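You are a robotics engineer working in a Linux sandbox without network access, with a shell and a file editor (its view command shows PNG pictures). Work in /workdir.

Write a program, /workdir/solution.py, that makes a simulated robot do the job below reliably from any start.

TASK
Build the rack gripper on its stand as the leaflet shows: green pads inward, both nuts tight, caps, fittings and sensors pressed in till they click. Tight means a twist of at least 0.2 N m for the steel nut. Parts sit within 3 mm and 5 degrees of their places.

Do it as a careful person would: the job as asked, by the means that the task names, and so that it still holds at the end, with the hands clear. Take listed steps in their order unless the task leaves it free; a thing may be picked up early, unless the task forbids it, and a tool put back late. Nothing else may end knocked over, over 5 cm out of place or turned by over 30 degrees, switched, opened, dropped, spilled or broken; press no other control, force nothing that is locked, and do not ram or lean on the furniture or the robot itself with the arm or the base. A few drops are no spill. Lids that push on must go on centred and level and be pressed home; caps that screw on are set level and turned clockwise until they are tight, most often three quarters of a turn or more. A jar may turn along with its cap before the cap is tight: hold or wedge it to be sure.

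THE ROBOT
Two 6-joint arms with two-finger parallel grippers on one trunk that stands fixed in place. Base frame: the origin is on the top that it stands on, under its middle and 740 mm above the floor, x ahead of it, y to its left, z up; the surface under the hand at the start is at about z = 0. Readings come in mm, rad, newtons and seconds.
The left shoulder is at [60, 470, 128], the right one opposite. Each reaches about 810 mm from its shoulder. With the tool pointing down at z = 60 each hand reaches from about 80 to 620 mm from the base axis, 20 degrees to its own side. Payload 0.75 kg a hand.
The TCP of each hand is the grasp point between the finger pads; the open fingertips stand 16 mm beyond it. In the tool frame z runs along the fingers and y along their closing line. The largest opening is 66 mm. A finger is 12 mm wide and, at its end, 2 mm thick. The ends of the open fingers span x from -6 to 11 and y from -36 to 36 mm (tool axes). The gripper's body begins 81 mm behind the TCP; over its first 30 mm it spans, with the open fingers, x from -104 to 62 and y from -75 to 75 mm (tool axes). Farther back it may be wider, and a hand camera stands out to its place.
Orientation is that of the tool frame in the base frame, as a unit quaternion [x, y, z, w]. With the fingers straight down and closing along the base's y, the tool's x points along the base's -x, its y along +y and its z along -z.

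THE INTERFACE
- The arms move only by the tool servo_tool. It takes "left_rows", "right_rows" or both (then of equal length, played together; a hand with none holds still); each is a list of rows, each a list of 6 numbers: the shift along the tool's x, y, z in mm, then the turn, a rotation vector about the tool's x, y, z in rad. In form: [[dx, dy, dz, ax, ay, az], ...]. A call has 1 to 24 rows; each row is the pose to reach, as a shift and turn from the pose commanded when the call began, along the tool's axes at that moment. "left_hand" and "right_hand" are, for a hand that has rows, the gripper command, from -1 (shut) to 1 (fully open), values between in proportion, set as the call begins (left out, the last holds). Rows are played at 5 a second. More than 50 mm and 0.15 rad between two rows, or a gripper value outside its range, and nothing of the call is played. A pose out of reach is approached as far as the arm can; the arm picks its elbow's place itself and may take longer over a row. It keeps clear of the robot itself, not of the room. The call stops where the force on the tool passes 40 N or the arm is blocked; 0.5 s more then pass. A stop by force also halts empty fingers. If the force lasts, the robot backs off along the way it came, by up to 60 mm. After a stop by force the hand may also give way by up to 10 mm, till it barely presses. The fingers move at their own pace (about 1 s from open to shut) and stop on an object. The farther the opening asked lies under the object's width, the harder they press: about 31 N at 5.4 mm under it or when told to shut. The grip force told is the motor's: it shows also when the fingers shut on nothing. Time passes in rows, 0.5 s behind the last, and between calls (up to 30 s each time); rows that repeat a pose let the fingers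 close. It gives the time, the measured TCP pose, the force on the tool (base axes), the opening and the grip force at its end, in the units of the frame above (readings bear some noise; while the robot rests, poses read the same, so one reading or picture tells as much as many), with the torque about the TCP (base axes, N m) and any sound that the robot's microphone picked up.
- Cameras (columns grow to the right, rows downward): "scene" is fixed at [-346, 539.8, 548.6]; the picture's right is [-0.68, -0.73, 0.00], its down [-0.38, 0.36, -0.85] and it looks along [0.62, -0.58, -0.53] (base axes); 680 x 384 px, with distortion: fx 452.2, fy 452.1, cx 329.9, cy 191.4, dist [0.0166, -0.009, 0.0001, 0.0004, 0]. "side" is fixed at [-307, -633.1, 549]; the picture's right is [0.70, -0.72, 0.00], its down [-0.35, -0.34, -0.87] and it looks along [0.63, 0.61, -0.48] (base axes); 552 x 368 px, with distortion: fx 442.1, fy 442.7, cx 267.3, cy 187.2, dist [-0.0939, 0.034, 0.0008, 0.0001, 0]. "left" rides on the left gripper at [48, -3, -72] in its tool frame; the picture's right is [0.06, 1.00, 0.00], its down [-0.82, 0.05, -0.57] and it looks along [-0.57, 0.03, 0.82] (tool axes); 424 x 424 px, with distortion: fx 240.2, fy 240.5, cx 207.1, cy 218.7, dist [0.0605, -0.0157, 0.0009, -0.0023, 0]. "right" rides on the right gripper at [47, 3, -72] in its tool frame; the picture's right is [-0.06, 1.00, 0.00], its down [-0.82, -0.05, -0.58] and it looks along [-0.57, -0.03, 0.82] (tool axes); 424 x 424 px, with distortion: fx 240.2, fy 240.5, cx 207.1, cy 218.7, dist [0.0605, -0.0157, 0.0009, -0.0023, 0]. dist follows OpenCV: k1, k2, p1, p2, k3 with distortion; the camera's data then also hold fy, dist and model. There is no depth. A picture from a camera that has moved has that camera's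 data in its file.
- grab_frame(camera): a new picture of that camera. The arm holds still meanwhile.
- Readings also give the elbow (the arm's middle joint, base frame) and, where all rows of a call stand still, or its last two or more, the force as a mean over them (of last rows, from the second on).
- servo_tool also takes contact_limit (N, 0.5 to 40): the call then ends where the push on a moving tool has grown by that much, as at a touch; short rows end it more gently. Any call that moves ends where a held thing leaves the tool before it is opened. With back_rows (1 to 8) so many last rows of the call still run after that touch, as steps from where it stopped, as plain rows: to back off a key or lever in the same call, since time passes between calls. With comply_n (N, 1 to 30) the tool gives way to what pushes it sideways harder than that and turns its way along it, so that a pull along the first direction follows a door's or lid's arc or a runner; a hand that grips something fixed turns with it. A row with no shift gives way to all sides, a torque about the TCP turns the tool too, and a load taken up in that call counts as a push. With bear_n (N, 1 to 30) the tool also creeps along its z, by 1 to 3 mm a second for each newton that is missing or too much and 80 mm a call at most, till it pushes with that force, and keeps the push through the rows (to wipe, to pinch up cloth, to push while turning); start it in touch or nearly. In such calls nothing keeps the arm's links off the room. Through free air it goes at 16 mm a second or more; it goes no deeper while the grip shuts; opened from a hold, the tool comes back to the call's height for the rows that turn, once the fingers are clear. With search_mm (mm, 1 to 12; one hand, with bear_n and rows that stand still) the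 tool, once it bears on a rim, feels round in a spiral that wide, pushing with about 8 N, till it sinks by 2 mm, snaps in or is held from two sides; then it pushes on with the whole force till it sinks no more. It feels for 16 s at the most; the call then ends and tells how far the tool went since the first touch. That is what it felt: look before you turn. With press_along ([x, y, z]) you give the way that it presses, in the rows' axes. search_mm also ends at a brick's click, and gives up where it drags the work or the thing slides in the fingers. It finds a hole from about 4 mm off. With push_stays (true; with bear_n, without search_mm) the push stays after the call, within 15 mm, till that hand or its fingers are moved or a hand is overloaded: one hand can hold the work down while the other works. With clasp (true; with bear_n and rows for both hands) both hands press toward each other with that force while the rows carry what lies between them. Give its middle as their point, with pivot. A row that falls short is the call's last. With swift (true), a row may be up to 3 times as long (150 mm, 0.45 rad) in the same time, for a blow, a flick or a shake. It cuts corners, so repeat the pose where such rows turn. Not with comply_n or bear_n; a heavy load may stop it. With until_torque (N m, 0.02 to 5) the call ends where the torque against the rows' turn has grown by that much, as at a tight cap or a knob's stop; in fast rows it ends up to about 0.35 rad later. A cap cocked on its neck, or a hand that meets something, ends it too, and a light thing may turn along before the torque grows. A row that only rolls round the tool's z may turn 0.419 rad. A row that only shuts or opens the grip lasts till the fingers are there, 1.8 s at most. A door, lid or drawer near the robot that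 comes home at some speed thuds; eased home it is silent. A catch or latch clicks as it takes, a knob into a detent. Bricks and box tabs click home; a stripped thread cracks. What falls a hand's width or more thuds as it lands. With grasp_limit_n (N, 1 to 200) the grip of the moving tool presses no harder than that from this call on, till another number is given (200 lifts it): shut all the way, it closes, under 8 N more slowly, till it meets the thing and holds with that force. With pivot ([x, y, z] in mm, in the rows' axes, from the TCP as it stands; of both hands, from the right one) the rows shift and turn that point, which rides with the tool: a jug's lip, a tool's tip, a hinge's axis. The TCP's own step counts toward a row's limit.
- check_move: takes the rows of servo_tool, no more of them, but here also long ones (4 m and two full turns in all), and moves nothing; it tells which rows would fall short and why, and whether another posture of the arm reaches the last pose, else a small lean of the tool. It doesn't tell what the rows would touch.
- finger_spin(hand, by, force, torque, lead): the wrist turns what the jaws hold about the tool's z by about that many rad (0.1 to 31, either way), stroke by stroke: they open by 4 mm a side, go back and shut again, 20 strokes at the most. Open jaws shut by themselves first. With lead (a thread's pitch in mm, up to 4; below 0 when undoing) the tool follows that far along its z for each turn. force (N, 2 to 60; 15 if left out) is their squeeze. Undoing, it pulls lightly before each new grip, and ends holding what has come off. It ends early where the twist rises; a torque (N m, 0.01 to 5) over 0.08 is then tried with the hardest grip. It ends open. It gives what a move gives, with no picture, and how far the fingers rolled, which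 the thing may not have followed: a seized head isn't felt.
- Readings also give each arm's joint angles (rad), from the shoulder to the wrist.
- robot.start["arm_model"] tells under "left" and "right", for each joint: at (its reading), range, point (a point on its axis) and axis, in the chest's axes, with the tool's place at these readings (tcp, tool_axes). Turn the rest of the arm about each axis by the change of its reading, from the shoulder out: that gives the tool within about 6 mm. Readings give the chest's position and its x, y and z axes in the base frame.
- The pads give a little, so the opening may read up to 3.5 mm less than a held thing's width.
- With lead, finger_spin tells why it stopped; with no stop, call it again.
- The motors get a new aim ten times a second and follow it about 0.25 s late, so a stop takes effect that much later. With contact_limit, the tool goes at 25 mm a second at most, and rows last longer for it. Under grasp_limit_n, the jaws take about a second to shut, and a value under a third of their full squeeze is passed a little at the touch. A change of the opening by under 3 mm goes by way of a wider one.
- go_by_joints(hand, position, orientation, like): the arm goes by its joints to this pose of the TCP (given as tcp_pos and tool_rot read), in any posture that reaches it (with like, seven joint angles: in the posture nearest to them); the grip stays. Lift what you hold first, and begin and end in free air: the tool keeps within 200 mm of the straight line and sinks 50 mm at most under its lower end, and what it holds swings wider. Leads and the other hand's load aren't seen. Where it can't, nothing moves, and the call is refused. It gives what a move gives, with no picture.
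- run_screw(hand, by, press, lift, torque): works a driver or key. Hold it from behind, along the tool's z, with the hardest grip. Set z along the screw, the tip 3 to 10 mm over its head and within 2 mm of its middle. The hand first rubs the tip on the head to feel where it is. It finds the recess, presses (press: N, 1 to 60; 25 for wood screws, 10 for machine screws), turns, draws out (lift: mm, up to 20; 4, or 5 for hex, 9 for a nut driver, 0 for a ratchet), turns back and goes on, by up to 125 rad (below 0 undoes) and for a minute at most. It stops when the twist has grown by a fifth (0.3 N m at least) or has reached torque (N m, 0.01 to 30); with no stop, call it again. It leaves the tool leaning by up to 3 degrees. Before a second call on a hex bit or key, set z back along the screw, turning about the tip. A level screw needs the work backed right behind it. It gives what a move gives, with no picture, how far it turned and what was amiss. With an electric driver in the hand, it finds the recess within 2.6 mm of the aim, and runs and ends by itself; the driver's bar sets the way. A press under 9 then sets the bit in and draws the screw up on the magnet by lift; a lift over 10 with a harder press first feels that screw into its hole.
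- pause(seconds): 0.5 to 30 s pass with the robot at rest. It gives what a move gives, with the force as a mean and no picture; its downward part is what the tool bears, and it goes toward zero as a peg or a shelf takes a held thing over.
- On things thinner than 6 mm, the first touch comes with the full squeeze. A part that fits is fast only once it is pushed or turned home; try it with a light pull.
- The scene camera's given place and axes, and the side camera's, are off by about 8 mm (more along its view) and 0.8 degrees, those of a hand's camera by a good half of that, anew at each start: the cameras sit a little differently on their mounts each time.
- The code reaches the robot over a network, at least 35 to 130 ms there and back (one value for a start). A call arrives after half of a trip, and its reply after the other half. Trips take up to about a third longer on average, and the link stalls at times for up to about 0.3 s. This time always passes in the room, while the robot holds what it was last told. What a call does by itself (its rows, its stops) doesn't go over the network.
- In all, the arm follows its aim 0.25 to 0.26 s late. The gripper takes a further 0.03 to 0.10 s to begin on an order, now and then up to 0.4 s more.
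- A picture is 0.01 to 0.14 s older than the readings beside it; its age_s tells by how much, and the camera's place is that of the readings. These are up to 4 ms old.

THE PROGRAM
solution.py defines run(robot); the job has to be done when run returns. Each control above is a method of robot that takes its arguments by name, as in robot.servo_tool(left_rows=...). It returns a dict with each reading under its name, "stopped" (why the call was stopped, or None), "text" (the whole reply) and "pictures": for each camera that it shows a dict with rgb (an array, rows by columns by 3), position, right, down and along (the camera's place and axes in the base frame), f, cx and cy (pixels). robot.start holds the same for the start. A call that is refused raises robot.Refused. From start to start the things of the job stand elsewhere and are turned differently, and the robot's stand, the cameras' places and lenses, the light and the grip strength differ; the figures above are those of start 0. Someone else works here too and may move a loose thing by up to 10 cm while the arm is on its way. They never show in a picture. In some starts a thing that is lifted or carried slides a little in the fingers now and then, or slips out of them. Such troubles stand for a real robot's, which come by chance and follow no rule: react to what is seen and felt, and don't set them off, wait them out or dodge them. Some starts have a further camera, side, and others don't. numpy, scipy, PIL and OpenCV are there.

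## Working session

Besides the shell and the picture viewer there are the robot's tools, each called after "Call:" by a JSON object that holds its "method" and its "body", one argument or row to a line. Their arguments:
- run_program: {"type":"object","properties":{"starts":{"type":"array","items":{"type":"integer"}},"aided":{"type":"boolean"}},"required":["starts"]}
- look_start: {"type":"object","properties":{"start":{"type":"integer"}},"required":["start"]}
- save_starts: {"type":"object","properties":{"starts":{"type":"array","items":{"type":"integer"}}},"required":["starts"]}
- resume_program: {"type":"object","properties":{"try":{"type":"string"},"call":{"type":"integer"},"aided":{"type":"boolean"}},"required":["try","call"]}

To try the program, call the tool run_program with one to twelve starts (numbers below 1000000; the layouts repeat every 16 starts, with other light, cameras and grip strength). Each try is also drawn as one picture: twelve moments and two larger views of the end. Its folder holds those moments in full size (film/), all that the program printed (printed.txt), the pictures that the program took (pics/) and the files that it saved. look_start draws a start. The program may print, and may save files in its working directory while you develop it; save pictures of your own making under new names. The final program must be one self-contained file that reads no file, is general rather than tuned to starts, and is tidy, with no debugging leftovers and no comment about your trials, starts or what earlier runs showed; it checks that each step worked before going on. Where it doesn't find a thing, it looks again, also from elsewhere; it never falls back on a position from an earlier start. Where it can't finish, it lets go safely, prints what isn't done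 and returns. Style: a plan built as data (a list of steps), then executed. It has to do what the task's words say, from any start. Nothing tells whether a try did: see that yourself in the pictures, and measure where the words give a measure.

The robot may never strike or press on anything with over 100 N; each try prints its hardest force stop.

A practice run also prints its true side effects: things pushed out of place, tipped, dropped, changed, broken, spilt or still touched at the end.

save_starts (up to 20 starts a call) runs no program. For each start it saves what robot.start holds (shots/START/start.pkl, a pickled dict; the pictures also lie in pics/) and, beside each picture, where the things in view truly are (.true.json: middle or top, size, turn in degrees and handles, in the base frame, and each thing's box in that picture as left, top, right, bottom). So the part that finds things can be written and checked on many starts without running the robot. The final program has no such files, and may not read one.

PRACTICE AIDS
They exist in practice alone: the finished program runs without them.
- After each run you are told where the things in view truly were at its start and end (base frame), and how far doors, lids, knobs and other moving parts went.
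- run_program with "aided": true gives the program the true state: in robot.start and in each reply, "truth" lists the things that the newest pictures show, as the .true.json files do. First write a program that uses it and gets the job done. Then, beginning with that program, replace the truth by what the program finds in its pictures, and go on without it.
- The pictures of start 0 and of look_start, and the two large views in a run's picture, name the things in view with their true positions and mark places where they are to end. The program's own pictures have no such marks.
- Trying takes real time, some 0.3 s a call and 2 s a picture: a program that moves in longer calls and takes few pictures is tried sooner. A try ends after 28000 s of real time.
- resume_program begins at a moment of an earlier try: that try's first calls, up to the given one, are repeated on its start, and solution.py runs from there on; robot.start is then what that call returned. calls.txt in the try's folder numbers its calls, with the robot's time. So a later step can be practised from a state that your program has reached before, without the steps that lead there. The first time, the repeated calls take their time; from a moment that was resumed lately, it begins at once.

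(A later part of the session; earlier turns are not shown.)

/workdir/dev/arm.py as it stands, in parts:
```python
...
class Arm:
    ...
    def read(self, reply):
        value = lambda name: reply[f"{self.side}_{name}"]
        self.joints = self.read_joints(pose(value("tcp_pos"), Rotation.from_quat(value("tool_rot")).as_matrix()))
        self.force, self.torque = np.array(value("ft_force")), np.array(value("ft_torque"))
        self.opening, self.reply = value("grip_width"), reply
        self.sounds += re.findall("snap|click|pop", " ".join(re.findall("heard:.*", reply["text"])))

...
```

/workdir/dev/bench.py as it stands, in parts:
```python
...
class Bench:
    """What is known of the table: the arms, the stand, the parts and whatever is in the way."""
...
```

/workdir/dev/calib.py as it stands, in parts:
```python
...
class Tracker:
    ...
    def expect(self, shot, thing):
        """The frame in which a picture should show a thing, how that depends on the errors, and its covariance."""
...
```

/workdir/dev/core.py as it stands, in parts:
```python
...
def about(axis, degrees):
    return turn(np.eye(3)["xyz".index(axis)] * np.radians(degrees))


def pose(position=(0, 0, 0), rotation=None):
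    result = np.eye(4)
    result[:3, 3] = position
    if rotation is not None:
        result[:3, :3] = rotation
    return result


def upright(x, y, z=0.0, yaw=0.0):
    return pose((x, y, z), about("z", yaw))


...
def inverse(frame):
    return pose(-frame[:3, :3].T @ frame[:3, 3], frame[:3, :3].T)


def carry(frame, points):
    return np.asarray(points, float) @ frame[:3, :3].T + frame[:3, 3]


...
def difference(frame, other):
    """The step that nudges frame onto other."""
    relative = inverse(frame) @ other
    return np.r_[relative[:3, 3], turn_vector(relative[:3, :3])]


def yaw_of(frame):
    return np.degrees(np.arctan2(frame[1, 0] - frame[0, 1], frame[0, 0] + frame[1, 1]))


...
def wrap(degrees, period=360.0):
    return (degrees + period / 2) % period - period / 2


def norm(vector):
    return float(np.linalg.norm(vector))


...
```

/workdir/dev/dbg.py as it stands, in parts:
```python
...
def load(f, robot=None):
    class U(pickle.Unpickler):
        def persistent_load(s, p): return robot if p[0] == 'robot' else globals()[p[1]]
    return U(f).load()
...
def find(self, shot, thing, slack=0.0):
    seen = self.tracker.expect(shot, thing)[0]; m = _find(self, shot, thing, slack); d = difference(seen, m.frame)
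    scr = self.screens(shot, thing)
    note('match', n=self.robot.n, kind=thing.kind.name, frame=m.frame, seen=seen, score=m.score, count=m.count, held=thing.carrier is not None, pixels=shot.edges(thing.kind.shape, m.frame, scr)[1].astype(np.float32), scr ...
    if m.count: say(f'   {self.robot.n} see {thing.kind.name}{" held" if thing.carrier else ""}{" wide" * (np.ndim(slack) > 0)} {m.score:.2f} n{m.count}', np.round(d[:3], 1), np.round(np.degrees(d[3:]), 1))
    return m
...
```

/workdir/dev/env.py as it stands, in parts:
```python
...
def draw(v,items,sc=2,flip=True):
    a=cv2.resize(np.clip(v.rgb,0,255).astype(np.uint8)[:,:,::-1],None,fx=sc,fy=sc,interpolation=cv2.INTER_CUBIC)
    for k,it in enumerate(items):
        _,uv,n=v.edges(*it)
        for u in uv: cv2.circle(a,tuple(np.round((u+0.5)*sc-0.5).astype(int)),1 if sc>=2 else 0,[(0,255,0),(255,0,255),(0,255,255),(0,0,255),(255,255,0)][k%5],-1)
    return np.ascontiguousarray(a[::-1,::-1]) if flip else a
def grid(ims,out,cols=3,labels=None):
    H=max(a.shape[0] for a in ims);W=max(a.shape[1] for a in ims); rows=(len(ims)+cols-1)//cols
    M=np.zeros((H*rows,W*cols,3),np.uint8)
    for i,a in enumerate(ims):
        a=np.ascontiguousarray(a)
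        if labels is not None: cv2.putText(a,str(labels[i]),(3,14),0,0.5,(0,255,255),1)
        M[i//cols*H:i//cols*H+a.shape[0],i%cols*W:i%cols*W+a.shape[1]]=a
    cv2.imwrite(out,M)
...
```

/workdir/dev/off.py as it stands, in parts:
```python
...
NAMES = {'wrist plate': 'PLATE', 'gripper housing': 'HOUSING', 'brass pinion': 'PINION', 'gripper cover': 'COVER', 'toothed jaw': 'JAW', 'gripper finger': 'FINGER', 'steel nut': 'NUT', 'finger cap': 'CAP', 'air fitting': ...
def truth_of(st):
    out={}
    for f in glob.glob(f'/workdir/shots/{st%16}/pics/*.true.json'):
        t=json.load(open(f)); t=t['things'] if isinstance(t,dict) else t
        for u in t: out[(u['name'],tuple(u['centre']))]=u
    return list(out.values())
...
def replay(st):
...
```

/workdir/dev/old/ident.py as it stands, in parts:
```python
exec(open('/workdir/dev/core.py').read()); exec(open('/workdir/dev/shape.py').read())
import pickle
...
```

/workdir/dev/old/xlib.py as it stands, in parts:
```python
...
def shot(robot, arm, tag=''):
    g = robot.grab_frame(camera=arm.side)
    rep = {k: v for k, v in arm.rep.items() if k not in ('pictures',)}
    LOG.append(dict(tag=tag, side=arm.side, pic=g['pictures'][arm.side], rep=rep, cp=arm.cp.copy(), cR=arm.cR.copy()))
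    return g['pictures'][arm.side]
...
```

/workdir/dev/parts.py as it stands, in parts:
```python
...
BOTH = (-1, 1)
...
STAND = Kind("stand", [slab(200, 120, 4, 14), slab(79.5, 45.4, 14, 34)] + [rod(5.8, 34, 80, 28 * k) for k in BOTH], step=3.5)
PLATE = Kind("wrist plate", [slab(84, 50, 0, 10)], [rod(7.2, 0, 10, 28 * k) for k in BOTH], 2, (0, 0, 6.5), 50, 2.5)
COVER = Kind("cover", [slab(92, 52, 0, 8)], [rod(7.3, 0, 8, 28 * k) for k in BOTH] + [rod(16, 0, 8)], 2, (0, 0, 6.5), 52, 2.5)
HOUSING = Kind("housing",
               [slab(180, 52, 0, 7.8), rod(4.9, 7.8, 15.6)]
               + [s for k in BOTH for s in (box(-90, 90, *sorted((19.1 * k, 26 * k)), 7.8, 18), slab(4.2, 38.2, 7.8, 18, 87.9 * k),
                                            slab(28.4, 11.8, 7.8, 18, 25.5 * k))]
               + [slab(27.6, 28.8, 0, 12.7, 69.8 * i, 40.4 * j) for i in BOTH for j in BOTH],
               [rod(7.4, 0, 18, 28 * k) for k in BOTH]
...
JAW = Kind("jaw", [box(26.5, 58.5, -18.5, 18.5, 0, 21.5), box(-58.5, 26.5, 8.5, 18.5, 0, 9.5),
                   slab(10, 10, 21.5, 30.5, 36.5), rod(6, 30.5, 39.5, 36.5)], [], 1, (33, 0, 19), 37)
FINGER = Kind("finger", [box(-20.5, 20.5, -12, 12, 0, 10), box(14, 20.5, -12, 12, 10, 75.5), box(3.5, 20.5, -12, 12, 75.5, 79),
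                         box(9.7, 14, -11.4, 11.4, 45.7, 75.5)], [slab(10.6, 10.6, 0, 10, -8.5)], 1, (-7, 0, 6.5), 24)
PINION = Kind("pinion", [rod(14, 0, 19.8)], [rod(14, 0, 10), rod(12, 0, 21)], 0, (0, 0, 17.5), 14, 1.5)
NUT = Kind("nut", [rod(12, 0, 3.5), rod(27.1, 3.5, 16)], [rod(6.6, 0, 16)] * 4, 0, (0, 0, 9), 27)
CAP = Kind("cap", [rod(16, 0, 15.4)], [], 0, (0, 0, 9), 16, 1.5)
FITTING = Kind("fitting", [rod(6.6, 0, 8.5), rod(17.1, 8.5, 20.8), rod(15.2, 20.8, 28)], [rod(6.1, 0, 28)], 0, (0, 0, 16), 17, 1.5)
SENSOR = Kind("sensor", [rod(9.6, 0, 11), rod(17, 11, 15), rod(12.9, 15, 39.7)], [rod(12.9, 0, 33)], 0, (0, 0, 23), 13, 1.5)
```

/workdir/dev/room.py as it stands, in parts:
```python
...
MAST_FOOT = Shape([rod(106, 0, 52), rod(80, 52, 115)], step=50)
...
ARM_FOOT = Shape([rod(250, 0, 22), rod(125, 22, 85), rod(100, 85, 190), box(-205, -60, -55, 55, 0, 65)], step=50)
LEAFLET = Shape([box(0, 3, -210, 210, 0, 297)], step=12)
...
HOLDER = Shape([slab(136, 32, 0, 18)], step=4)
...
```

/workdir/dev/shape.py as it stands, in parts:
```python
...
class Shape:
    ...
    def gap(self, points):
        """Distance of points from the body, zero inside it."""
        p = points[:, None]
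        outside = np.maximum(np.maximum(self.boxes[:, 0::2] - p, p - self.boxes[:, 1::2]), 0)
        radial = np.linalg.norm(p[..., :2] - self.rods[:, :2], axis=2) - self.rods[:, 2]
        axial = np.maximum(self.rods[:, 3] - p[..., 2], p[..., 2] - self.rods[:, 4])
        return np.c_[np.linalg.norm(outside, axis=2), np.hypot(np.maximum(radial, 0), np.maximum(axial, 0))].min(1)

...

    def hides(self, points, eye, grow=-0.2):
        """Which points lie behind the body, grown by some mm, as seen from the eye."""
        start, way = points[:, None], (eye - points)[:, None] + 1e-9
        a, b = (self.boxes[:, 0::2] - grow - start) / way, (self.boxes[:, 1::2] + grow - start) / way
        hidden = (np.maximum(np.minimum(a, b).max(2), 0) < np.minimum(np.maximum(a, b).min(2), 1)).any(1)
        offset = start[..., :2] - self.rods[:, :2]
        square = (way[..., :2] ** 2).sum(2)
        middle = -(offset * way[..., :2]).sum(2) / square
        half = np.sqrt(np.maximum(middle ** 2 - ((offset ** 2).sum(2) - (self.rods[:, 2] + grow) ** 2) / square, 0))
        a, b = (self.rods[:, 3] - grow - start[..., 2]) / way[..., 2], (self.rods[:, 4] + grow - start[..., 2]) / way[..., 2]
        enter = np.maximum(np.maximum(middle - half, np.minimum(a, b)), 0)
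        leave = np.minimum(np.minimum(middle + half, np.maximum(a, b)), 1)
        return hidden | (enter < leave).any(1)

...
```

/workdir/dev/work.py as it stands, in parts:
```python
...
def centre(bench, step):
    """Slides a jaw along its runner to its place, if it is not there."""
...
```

View /workdir/v/o.png

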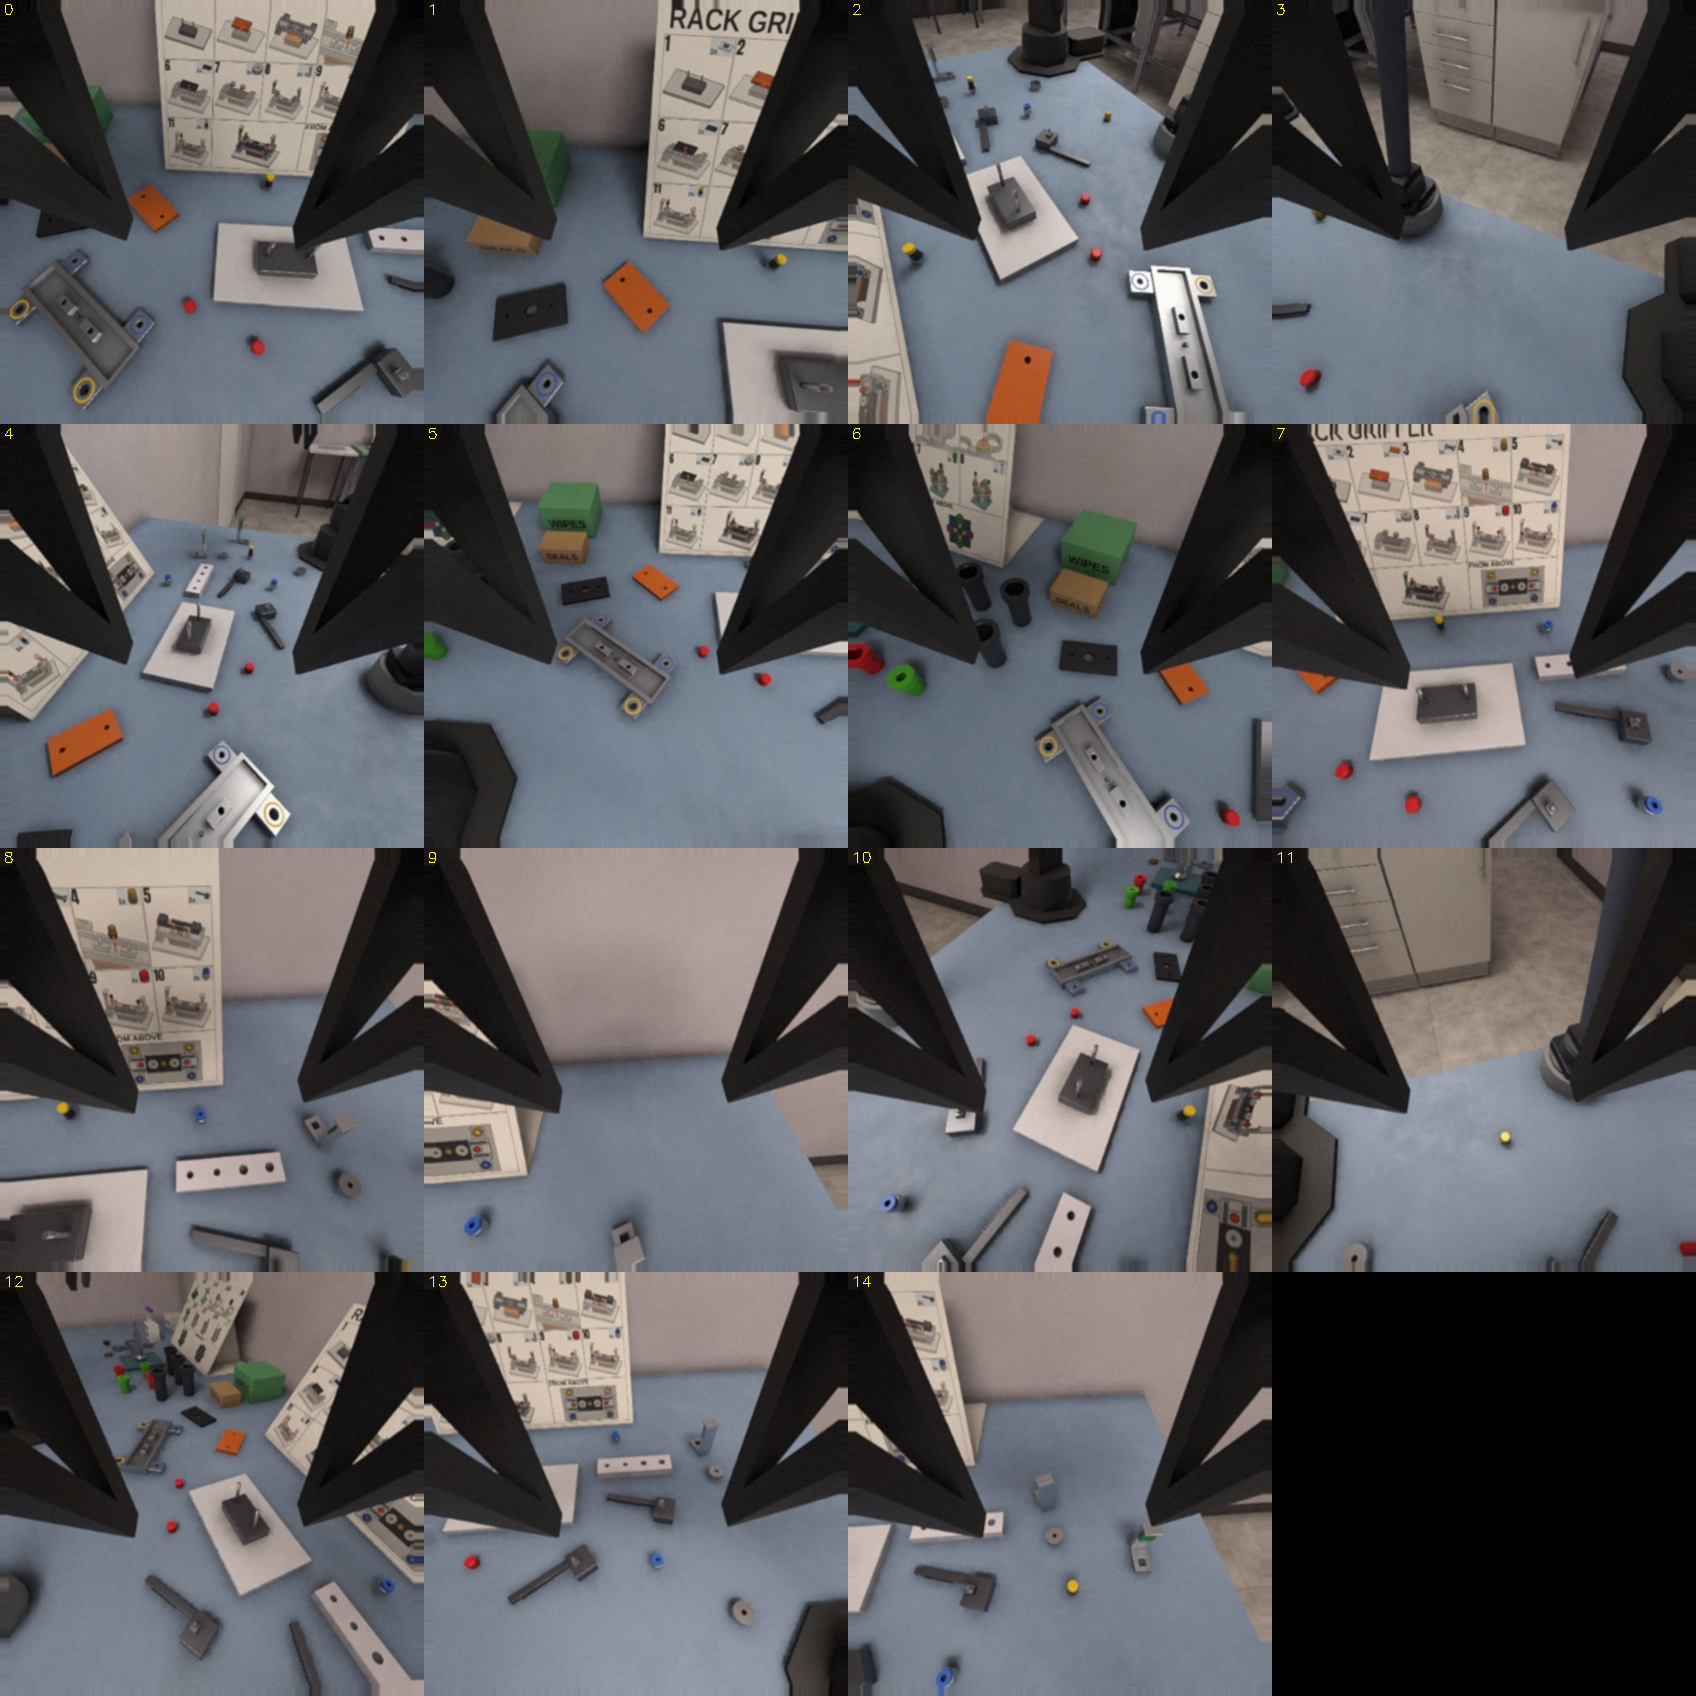

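```bash
cd /workdir/dev; cat > seek.py <<'E'


# ---------------------------------------------------------------- seeking parts by their colours

CELL = 2.0
TABLE_AREA = (-110, 770, -590, 530)
TABLE_TINT = np.array([-0.11, 0.09])


def ramp(value, start, end):
    return np.clip((value - start) / (end - start), 0, 1)


class Glance:
    """Which pixels of a picture show the table and which the colours of the parts."""

    def __init__(self, shot):
        self.arm, self.joints, self.focus, self.centre, self.free = shot.arm, shot.joints, shot.focus, shot.centre, shot.free
        logs = np.log(np.maximum(shot.rgb, 0) + 6)
        tints = np.dstack([logs[..., 0] - logs[..., 1], logs[..., 2] - logs[..., 1], logs.mean(2)])
        bluest = tints[shot.free & (np.abs(tints[..., :2] - TABLE_TINT).max(2) < 0.3) & (tints[..., 2] > 3.7)]
        blueness = bluest[:, 1] - bluest[:, 0]
        table = np.median(bluest[blueness > np.percentile(blueness, 90) - 0.09], 0) if len(bluest) else np.zeros(3)
        red, blue, bright = np.moveaxis(tints - table, 2, 0)
        neutral = ramp(red - blue, 0.06, 0.12) * ramp(red - blue, 0.5, 0.35)
        self.colours = {name: np.uint8(255 * share) for name, share in {
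            "table": ramp(np.hypot(red, blue), 0.09, 0.05),
            "grey": neutral * ramp(bright, -1.05, -0.8),
            "black": ramp(bright, -0.55, -0.8) * ramp(np.abs(red - blue), 0.6, 0.45),
            "orange": ramp(red, 0.4, 0.55) * ramp(blue, -0.35, -0.55),
            "red": ramp(red, 0.4, 0.7) * ramp(blue + 0.3 * red, -0.15, 0),
            "yellow": ramp(blue, -0.25, -0.45) * ramp(red, 0.65, 0.5) * ramp(red, -0.05, 0.05),
            "blue": ramp(blue - red, 0.15, 0.4)}.items()}

    @property
    def camera(self):
        return self.arm.tool(self.joints) @ self.arm.mount


class Map:
    """The colours that some pictures show on level planes over an area of the table."""

    def __init__(self, glances, area):
        self.glances, self.corner, self.layers = glances, np.array(area[::2], float), {}
        self.size = (int((area[1] - area[0]) / CELL), int((area[3] - area[2]) / CELL))
        self.x, self.y = np.meshgrid(*(np.float32(low + CELL * np.arange(count)) for low, count in zip(self.corner, self.size)))

    def layer(self, colour, height):
        """The share of the pictures that show a colour at a height; for the table, one good picture is enough."""
        if (colour, height) not in self.layers:
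            total, weights, best = np.zeros((3,) + self.x.shape, np.float32)
            for glance in self.glances:
                camera = glance.camera
                plane = inverse(camera) @ pose((*self.corner, height)) @ np.diag([CELL, CELL, 1, 1])
                lens = np.array([[glance.focus[0], 0, glance.centre[0]], [0, glance.focus[1], glance.centre[1]], [0, 0, 1]])
                share, free = (cv2.warpPerspective(picture, lens @ plane[:3, [0, 1, 3]], self.size, flags=cv2.INTER_LINEAR | cv2.WARP_INVERSE_MAP)
                               for picture in (glance.colours[colour], np.uint8(glance.free)))
                dx, dy, dz = self.x - np.float32(camera[0, 3]), self.y - np.float32(camera[1, 3]), np.float32(height - camera[2, 3])
                ahead = dx * camera[0, 2] + dy * camera[1, 2] + dz * camera[2, 2] > 0
                weight = free * ahead * (-300 * dz / (dx ** 2 + dy ** 2 + dz ** 2)) ** 3
                total, weights = total + weight * share / 255, weights + weight
                best = np.maximum(best, ramp(weight, 0, 0.04) * share / 255)
            self.layers[colour, height] = best if colour == "table" else total / (weights + 0.01)
        return self.layers[colour, height]

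    def likeness(self, look, yaw):
        """How well each cell suits the middle of a part of this look, turned by a yaw."""
        scores = []
        for patches in look:
            score = 0
            for colour, height, points, weight in patches:
                cells = np.round(points @ about("z", yaw)[:2, :2].T / CELL).astype(int)
                reach = np.abs(cells).max()
                kernel = np.zeros((2 * reach + 1, 2 * reach + 1), np.float32)
                np.add.at(kernel, tuple(cells.T[::-1] + reach), weight / len(cells))
                score = score + cv2.filter2D(self.layer(colour, height), -1, kernel, borderType=cv2.BORDER_CONSTANT)
            scores.append(np.clip(score, 0, 1))
        return np.prod(scores, 0)


def look_of(kind, colour, marks=()):
    """A part's top faces in its colour, the table around it and its coloured marks, as patches that all have to be seen."""
    shape = kind.shape
    points = np.mgrid[shape.low[0] - 14:shape.high[0] + 14, shape.low[1] - 14:shape.high[1] + 14].reshape(2, -1).T
    levels = np.unique(np.r_[shape.boxes[:, 5], shape.rods[:, 4]])
    gaps = np.array([shape.gap(np.c_[points, np.full(len(points), level - 0.01)]) for level in levels])
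    tops = np.max((gaps == 0) * levels[:, None], 0)
    faces = [(round(level), points[tops == level]) for level in levels if (tops == level).sum() > 0.12 * (tops > 0).sum()]
    if not kind.repeats:
        faces = [(round(levels[-1]), points[tops == levels[-1]])]
    away = gaps.min(0)
    look = [[(colour, level, face, len(face) / sum(len(f) for _, f in faces)) for level, face in faces],
            [("table", 0, points[(away > 5) & (away < 13)], 1.0)]]
    return look + ([marks] if marks else [])


def disc(x, y, radius):
    points = np.mgrid[-radius:radius + 1, -radius:radius + 1].reshape(2, -1).T
    return points[np.linalg.norm(points, axis=1) <= radius] + (x, y)


LOOKS = {HOUSING: look_of(HOUSING, "grey", [("yellow", 13, disc(70 * k, 42, 11), 2.0) for k in BOTH]),
         PLATE: look_of(PLATE, "orange"), COVER: look_of(COVER, "black"), SENSOR: look_of(SENSOR, "yellow"),
         CAP: look_of(CAP, "red"), FITTING: look_of(FITTING, "blue"), PINION: look_of(PINION, "yellow"),
         JAW: look_of(JAW, "grey"), FINGER: look_of(FINGER, "grey"), NUT: look_of(NUT, "grey")}
E
cat > t4.py <<'E'
exec(open('/workdir/dev/off.py').read()); exec(open('/workdir/dev/seek.py').read())
class A:
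    mount=np.eye(4)
    def tool(s,q): return q
class Sh:
    def __init__(s,d): s.arm=A(); s.joints=d['C']; s.focus=d['focus']; s.centre=d['centre']; s.free=d['free']; s.rgb=d['rgb'].astype(np.float32)
def glances(st):
    S,stand=pickle.load(open(f'/workdir/v/sur{st}.pkl','rb')); return [Glance(Sh(d)) for d in S],stand
if __name__=='__main__':
    st=int(sys.argv[1]); G,stand=glances(st); t=time.time(); m=Map(G,TABLE_AREA)
    ims=[]; L=[('table',0),('grey',10),('grey',18),('grey',79),('black',8),('orange',10),('red',15),('yellow',20),('yellow',40),('blue',28)]
    for c,h in L: ims.append(cv2.cvtColor(np.uint8(255*m.layer(c,h)).T[::-1,::-1].copy(),cv2.COLOR_GRAY2BGR))
    print(time.time()-t); grid(ims,'/workdir/v/o.png',3,L)
E
python3 t4.py 3
```

```text
0.8390934467315674
```

View /workdir/v/o.png

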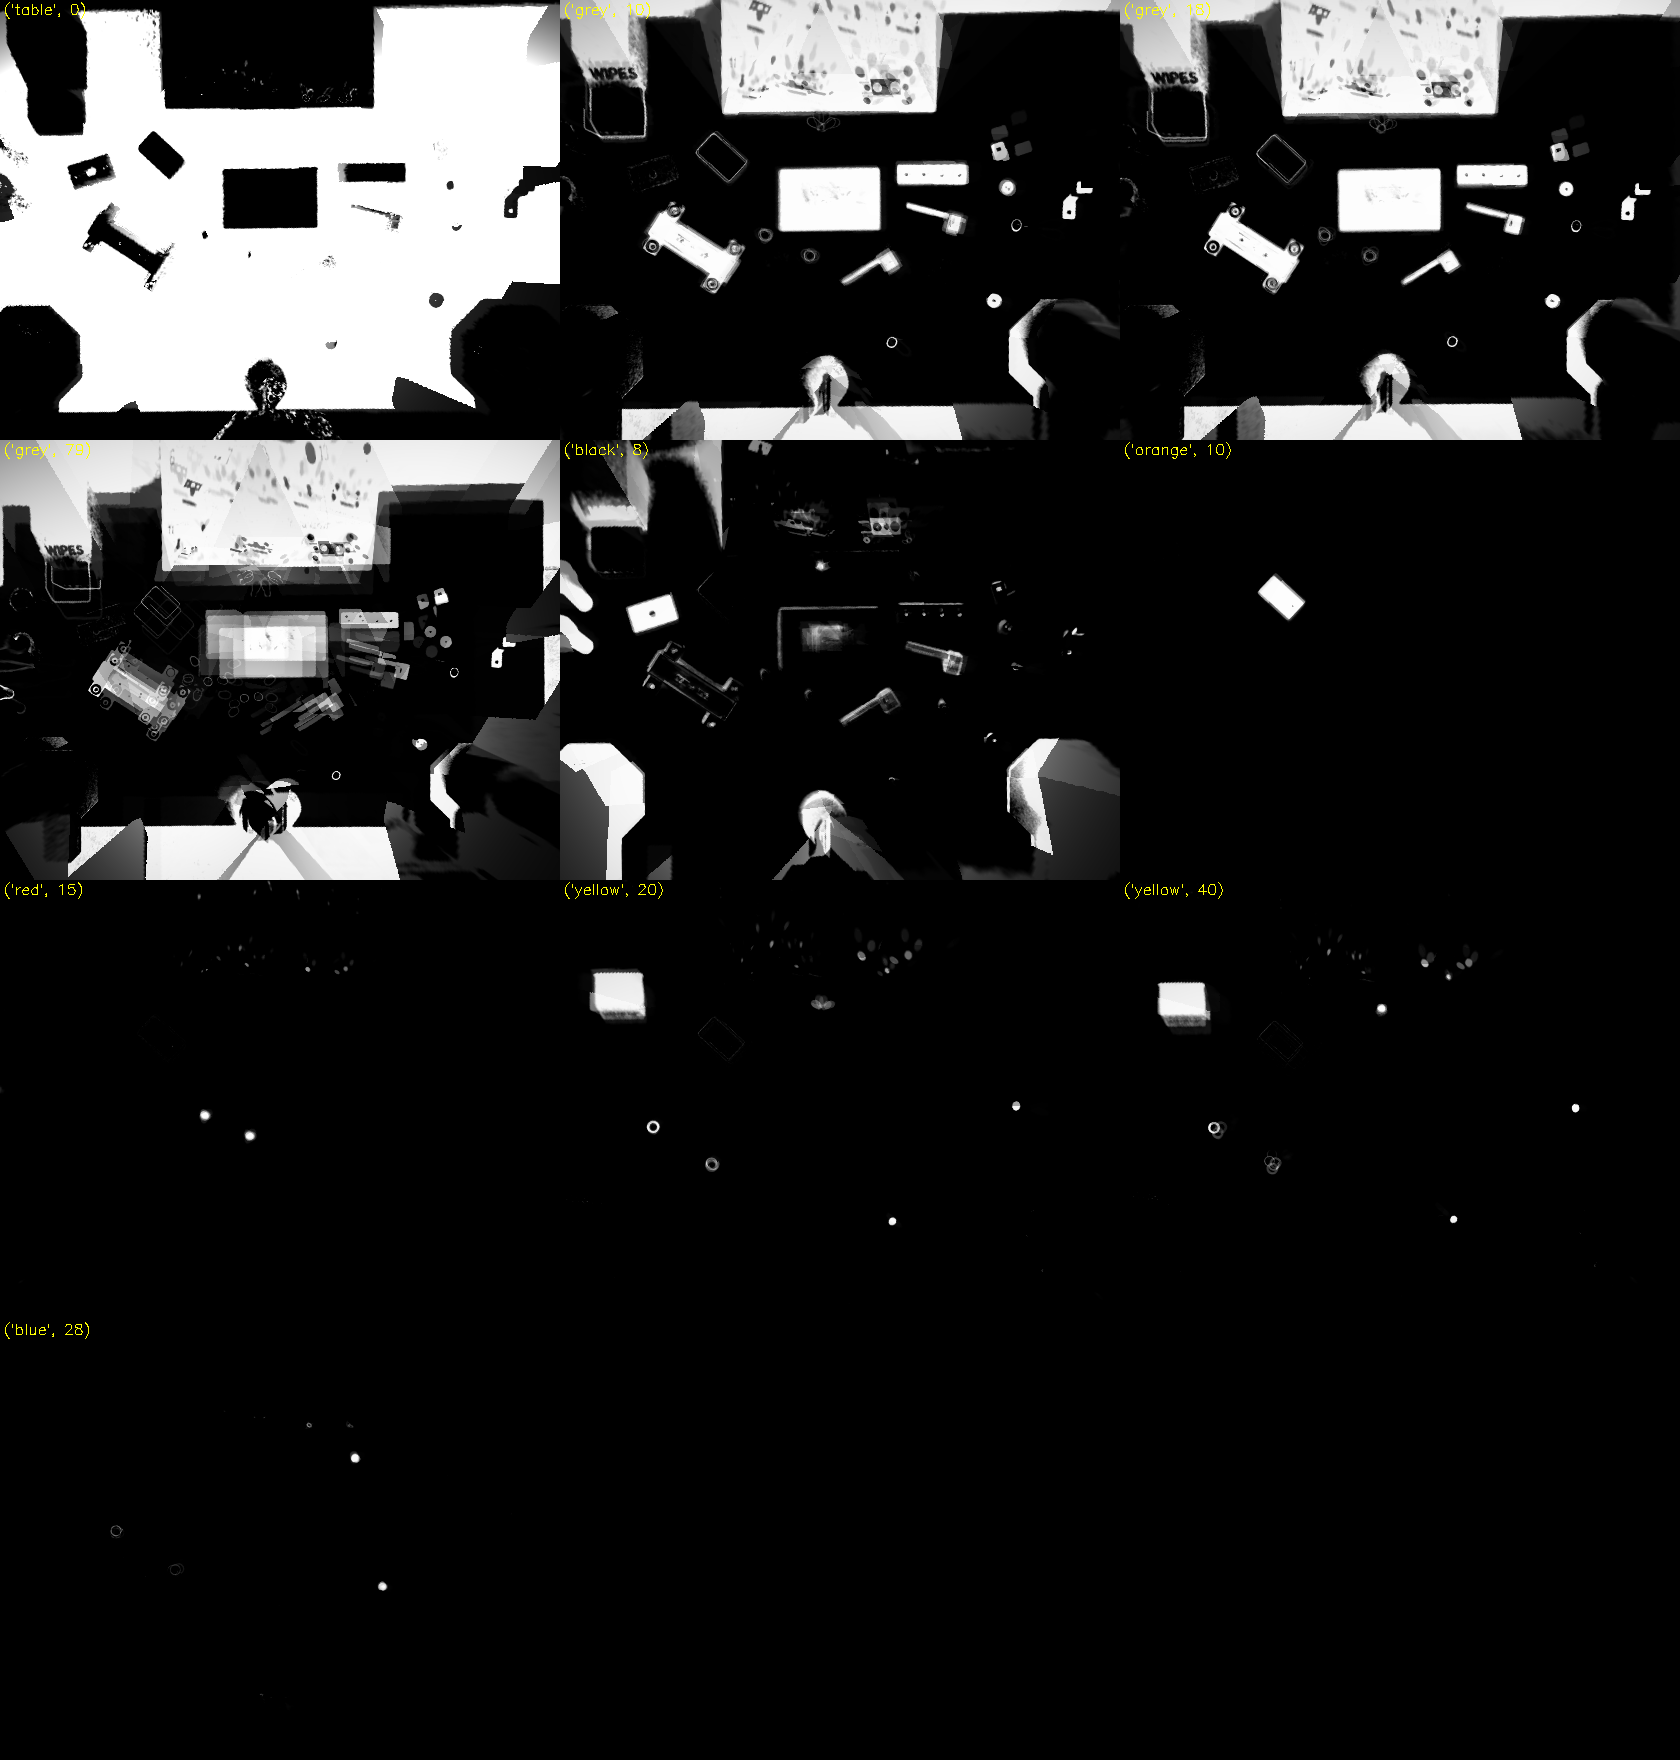

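```bash
cd /workdir/dev; python3 - <<'E'
s=open('seek.py').read()
s=s.replace('''        return np.prod(scores, 0)

''','''        return np.prod(scores, 0)

    def vacant(self, bodies, margin):
        """The cells that lie clear of these bodies."""
        taken = np.zeros(self.x.shape, np.uint8)
        for shape, frame in bodies:
            for outline in shape.footprints():
                cv2.fillConvexPoly(taken, np.int32(np.round((carry(frame, outline)[:, :2] - self.corner) / CELL)), 1)
        return cv2.distanceTransform(1 - taken, cv2.DIST_L2, 3) * CELL > margin

    def seek(self, kind, count, bodies):
        """The likeliest frames of so many parts of a kind that stand clear of these bodies, with their scores."""
        yaws = np.arange(0, 360 / kind.repeats, 6) if kind.repeats else [0]
        best, best_yaw = np.zeros((2,) + self.x.shape, np.float32)
        for yaw in yaws:
            score = self.likeness(LOOKS[kind], yaw)
            best_yaw[score > best], best = yaw, np.maximum(score, best)
        best, found = cv2.GaussianBlur(best, (0, 0), 0.7), []
        for _ in range(count):
            scores = best * self.vacant(bodies + [(kind.shape, frame) for _, frame in found], 8)
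            at = np.unravel_index(scores.argmax(), scores.shape)
            found.append((float(scores[at]), upright(self.x[at], self.y[at], 0, best_yaw[at])))
        return found

''')
s=s.replace('''            [("table", 0, points[(away > 5) & (away < 13)], 1.0)]]''','''            [("table", faces[0][0], points[(away > 3) & (away < 11)], 1.1)]]''')
s=s.replace('''            total, weights, best = np.zeros((3,) + self.x.shape, np.float32)''','''            total, weights = np.zeros((2,) + self.x.shape, np.float32)''')
s=s.replace('''                best = np.maximum(best, ramp(weight, 0, 0.04) * share / 255)
            self.layers[colour, height] = best if colour == "table" else total / (weights + 0.01)''','''            self.layers[colour, height] = total / (weights + 0.01)''')
s=s.replace('at a height; for the table, one good picture is enough.','at a height, the near and steep ones counting most.')
open('seek.py','w').write(s)
s=open('shape.py').read()
s=s.replace('''    def hides(self''','''    def footprints(self):
        """The corners of each solid, for drawing it from above."""
        angles = np.linspace(0, 2 * np.pi, 12, endpoint=False)
        return ([np.array([[x0, y0, z0], [x1, y0, z1], [x1, y1, z1], [x0, y1, z0]]) for x0, x1, y0, y1, z0, z1 in self.boxes]
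                + [np.c_[x + r * np.cos(angles), y + r * np.sin(angles), z0 + 0 * angles] for x, y, r, z0, _ in self.rods])

    def hides(self''')
open('shape.py','w').write(s)
E
cat > t5.py <<'E'
exec(open('/workdir/dev/t4.py').read().split("if __name__")[0])
COUNT={HOUSING:1,PLATE:1,COVER:1,PINION:1}
for st in map(int,sys.argv[1:]):
    G,stand=glances(st); t=time.time(); m=Map(G,TABLE_AREA); T=truth_of(st)
    bodies=[(MAST_FOOT,pose()),(ARM_FOOT,upright(60,470)),(ARM_FOOT,upright(60,-470)),(STAND.shape,stand),(LEAFLET,stand @ upright(0, -175, 0, -90) @ pose(rotation=about("y", 30))),(HOLDER,stand@upright(-205,-55))]
    out=[]
    for kind in LOOKS:
        n=COUNT.get(kind,2); f=m.seek(kind,n+1,bodies); bodies+=[(kind.shape,fr) for _,fr in f[:n]]
        tt=[u for u in T if globals()[NAMES[u['name']]] is kind]; o=kind.name[:4]
        for s,fr in f[:n]:
            u=min(tt,key=lambda u:norm(fr[:2,3]-u['centre'][:2])); e=norm(fr[:2,3]-u['centre'][:2]); dy=wrap(yaw_of(fr)-u['yaw'],360/kind.repeats) if kind.repeats else 0
            o+=f' {s:.2f}'+(f'[BAD {e:.0f} {dy:.0f} @{fr[0,3]:.0f},{fr[1,3]:.0f}]' if e>7 or abs(dy)>9 else '')
        out.append(o+f'/{f[n][0]:.2f}')
    print(st,f'{time.time()-t:.1f}s',' | '.join(out),flush=True)
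E
python3 t5.py 0 1 2 3 4 5 6 7 8 9 10 11
```

```text
0 20.0s hous 0.84/0.27 | wris 0.84/0.31 | cove 0.93/0.37 | sens 0.88 0.86/0.47 | cap 0.87 0.75/0.16 | fitt 0.87 0.66/0.02 | pini 0.76/0.42 | jaw 0.88 0.88/0.88 | fing 0.84 0.84/0.64 | nut 0.89 0.89/0.56
1 19.0s hous 0.66/0.30 | wris 0.85/0.30 | cove 0.91[BAD 11 3 @392,234]/0.39 | sens 0.92[BAD 14 0 @316,-408] 0.90[BAD 12 0 @424,-86]/0.42 | cap 0.76[BAD 14 0 @440,-276] 0.72[BAD 13 0 @466,10]/0.16 | fitt 0.90[BAD 15 0 @400,-274] 0.89[BAD 13 0 @438,64]/0.03 | pini 0.72[BAD 14 0 @550,-238]/0.23 | jaw 0.83[BAD 13 2 @242,-178] 0.82[BAD 11 2 @240,-178]/0.74 | fing 0.79[BAD 15 7 @456,-148] 0.73[BAD 12 -5 @116,-272]/0.62 | nut 0.89[BAD 17 0 @452,-420] 0.85[BAD 9 0 @106,-36]/0.67
2 18.7s hous 0.79/0.29 | wris 0.75/0.28 | cove 0.51/0.32 | sens 0.90 0.89/0.56 | cap 0.87 0.78/0.10 | fitt 0.91 0.86[BAD 7 0 @422,-140]/0.06 | pini 0.78/0.25 | jaw 0.85 0.84/0.83 | fing 0.88[BAD 184 -57 @630,-232] 0.78/0.77 | nut 0.89 0.66[BAD 244 0 @422,-94]/0.58
3 18.5s hous 0.78/0.26 | wris 0.81/0.32 | cove 0.93/0.45 | sens 0.93 0.86[BAD 326 0 @90,-138]/0.70 | cap 0.76 0.75/0.10 | fitt 0.89 0.80/0.05 | pini 0.31[BAD 463 0 @518,10]/0.27 | jaw 0.82 0.78/0.78 | fing 0.77[BAD 7 1 @462,-350] 0.72[BAD 6 99 @342,-480]/0.69 | nut 0.89[BAD 8 0 @392,-364] 0.86/0.57
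4 16.6s hous 0.77/0.42 | wris 0.77/0.29 | cove 0.74[BAD 8 2 @310,210]/0.39 | sens 0.94 0.90/0.60 | cap 0.80 0.71/0.12 | fitt 0.90 0.58[BAD 8 0 @392,206]/0.03 | pini 0.79/0.24 | jaw 0.81 0.81/0.81 | fing 0.76[BAD 7 3 @426,-12] 0.76/0.74 | nut 0.88 0.88/0.63
5 17.6s hous 0.82/0.31 | wris 0.85/0.30 | cove 0.92/0.37 | sens 0.90[BAD 9 0 @402,-242] 0.88[BAD 10 0 @296,-256]/0.62 | cap 0.85[BAD 10 0 @246,-316] 0.78[BAD 8 0 @226,-112]/0.10 | fitt 0.87 0.86/0.04 | pini 0.73/0.28 | jaw 0.80[BAD 8 -3 @480,-336] 0.80[BAD 8 -3 @480,-336]/0.80 | fing 0.83[BAD 90 55 @630,-194] 0.72[BAD 260 -4 @138,-284]/0.65 | nut 0.56[BAD 262 0 @100,-30] 0.51[BAD 86 0 @534,-184]/0.50
6 16.8s hous 0.58[BAD 8 -2 @30,310]/0.29 | wris 0.83/0.30 | cove 0.92/0.39 | sens 0.89[BAD 9 0 @444,-256] 0.87[BAD 9 0 @560,-260]/0.52 | cap 0.86[BAD 9 0 @398,-198] 0.78/0.11 | fitt 0.87 0.76/0.08 | pini 0.63/0.32 | jaw 0.83 0.82[BAD 7 -3 @224,-148]/0.78 | fing 0.81[BAD 117 103 @118,-350] 0.79[BAD 8 1 @222,-390]/0.73 | nut 0.92 0.61[BAD 115 0 @228,-276]/0.38
7 21.4s hous 0.83/0.28 | wris 0.88[BAD 7 2 @376,246]/0.32 | cove 0.93[BAD 9 -0 @394,326]/0.42 | sens 0.92[BAD 7 0 @482,-124] 0.86[BAD 8 0 @146,-204]/0.40 | cap 0.81 0.58[BAD 9 0 @682,-272]/0.29 | fitt 0.90[BAD 9 0 @404,-388] 0.85/0.07 | pini 0.64[BAD 7 0 @276,-152]/0.25 | jaw 0.83[BAD 8 3 @270,-388] 0.83[BAD 8 3 @270,-388]/0.83 | fing 0.78 0.77[BAD 11 -1 @468,-426]/0.74 | nut 0.90[BAD 10 0 @514,-336] 0.87[BAD 7 0 @306,-276]/0.57
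8 19.4s hous 0.83/0.30 | wris 0.87/0.33 | cove 0.92/0.50 | sens 0.92 0.85[BAD 8 0 @602,-326]/0.45 | cap 0.70 0.60[BAD 8 0 @670,-334]/0.29 | fitt 0.85 0.66/0.04 | pini 0.83/0.40 | jaw 0.79 0.77/0.76 | fing 0.75 0.73[BAD 212 -83 @162,-324]/0.62 | nut 0.90 0.61[BAD 263 0 @430,-440]/0.60
9 19.0s hous 0.85/0.30 | wris 0.88/0.31 | cove 0.94/0.36 | sens 0.90[BAD 10 0 @418,-206] 0.87[BAD 9 0 @356,-294]/0.37 | cap 0.82 0.76[BAD 8 0 @192,-284]/0.10 | fitt 0.88 0.88[BAD 9 0 @428,-108]/0.03 | pini 0.78[BAD 8 0 @304,-104]/0.27 | jaw 0.87[BAD 7 -2 @100,-222] 0.87[BAD 7 -2 @100,-222]/0.87 | fing 0.79[BAD 10 1 @398,-364] 0.76/0.67 | nut 0.91[BAD 7 0 @260,-118] 0.87[BAD 8 0 @154,-382]/0.66
10 16.6s hous 0.26[BAD 587 -92 @528,-158]/0.24 | wris 0.50[BAD 83 7 @308,270]/0.36 | cove 0.79[BAD 59 2 @318,428]/0.52 | sens 0.78[BAD 23 0 @292,-268] 0.26[BAD 342 0 @454,438]/0.26 | cap 0.69[BAD 26 0 @438,-294] 0.14[BAD 35 0 @332,18]/0.10 | fitt 0.73[BAD 24 0 @394,-186] 0.63[BAD 21 0 @78,-146]/0.04 | pini 0.26[BAD 187 0 @306,-278]/0.26 | jaw 0.76[BAD 14 4 @308,-408] 0.76[BAD 16 4 @306,-408]/0.74 | fing 0.78[BAD 22 -180 @116,-214] 0.72[BAD 124 150 @40,-282]/0.69 | nut 0.79[BAD 26 0 @436,-248] 0.59[BAD 203 0 @202,-154]/0.56
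11 17.1s hous 0.81/0.33 | wris 0.88/0.34 | cove 0.92/0.38 | sens 0.89 0.83/0.55 | cap 0.88 0.80/0.08 | fitt 0.88 0.63/0.03 | pini 0.74/0.28 | jaw 0.77 0.77/0.77 | fing 0.76 0.74[BAD 376 111 @198,-318]/0.73 | nut 0.85 0.65[BAD 244 0 @422,130]/0.56
```

```bash
cd /workdir/dev; cat > t6.py <<'E'
exec(open('/workdir/dev/off.py').read())
_f=Bench.find; ims=[]
def find(self,shot,thing,slack=0.0):
    seen=self.tracker.expect(shot,thing)[0]; m=_f(self,shot,thing,slack); d=difference(seen,m.frame)
    print(shot.arm.side,f'{m.score:.2f}',m.count,d[:3],np.degrees(d[3:]),np.degrees(shot.arm.offsets),self.finger_views[shot.arm])
    if m.count: ims.append(draw(shot,[(thing.kind.shape,m.frame),(thing.kind.shape,seen)],1))
    return m
Bench.find=find
b,shots=replay(int(sys.argv[1])); print(b.built['stand'].frame[:3,3]); grid(ims,'/workdir/v/o.png',4)
E
python3 t6.py 10
```

```text
left 0.92 119 [ -6.81 120.65   5.9 ] [ 4.56 -0.67 -0.01] [0. 0. 0. 0. 0. 0.] 1
left 0.00 0 [0. 0. 0.] [0. 0. 0.] [ 2.17  0.59 -0.1   3.85 -3.15  0.61] 2
left 0.25 530 [ -62.5   -76.41 -102.3 ] [-2.46  0.9   0.26] [ 2.17  0.59 -0.1   3.85 -3.14  0.61] 3
left 0.15 447 [ 2.42 -7.12 -5.08] [-0.44 -1.43 -0.06] [ 2.17  0.59 -0.1   3.85 -3.14  0.61] 4
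left 0.36 236 [-11.22 -10.88   9.14] [ 1.16  1.17 -0.17] [ 2.17  0.59 -0.1   3.85 -3.14  0.61] 4
left 0.12 497 [  4.7  -45.21  12.75] [-1.96 -2.33  0.7 ] [ 2.17  0.59 -0.1   3.85 -3.14  0.61] 4
left 0.00 0 [0. 0. 0.] [0. 0. 0.] [ 2.17  0.59 -0.1   3.85 -3.14  0.61] 4
right 0.74 273 [ 16.66 -42.48  12.61] [ 3.13 -2.53 -5.94] [0. 0. 0. 0. 0. 0.] 0
right 0.00 0 [0. 0. 0.] [0. 0. 0.] [ 5.03  0.08  0.34 -3.84 -0.14 -2.99] 0
right 0.00 0 [0. 0. 0.] [0. 0. 0.] [ 5.03  0.08  0.34 -3.83 -0.14 -2.98] 0
right 0.63 531 [ 4.12 -0.92 -1.39] [ 0.27  0.08 -0.2 ] [ 5.53  0.05  0.35 -4.47  0.02 -2.66] 1
right 0.60 92 [23.98  3.47  9.09] [-0.57 -0.59 -0.1 ] [ 4.24  0.07  0.45 -4.46 -0.38 -4.84] 1
right 0.69 457 [-4.01  1.57 -4.01] [0.05 0.65 0.08] [ 4.89 -1.4   2.36 -4.13 -0.5  -1.  ] 1
right 0.56 208 [0.71 5.87 1.19] [ 0.43 -0.25  0.33] [ 4.89 -1.36  1.99 -4.01 -0.55 -0.65] 1
right 0.00 0 [0. 0. 0.] [0. 0. 0.] [ 4.72 -1.2   1.89 -4.27 -0.34 -0.65] 1
[226.84  41.38   0.  ]
```

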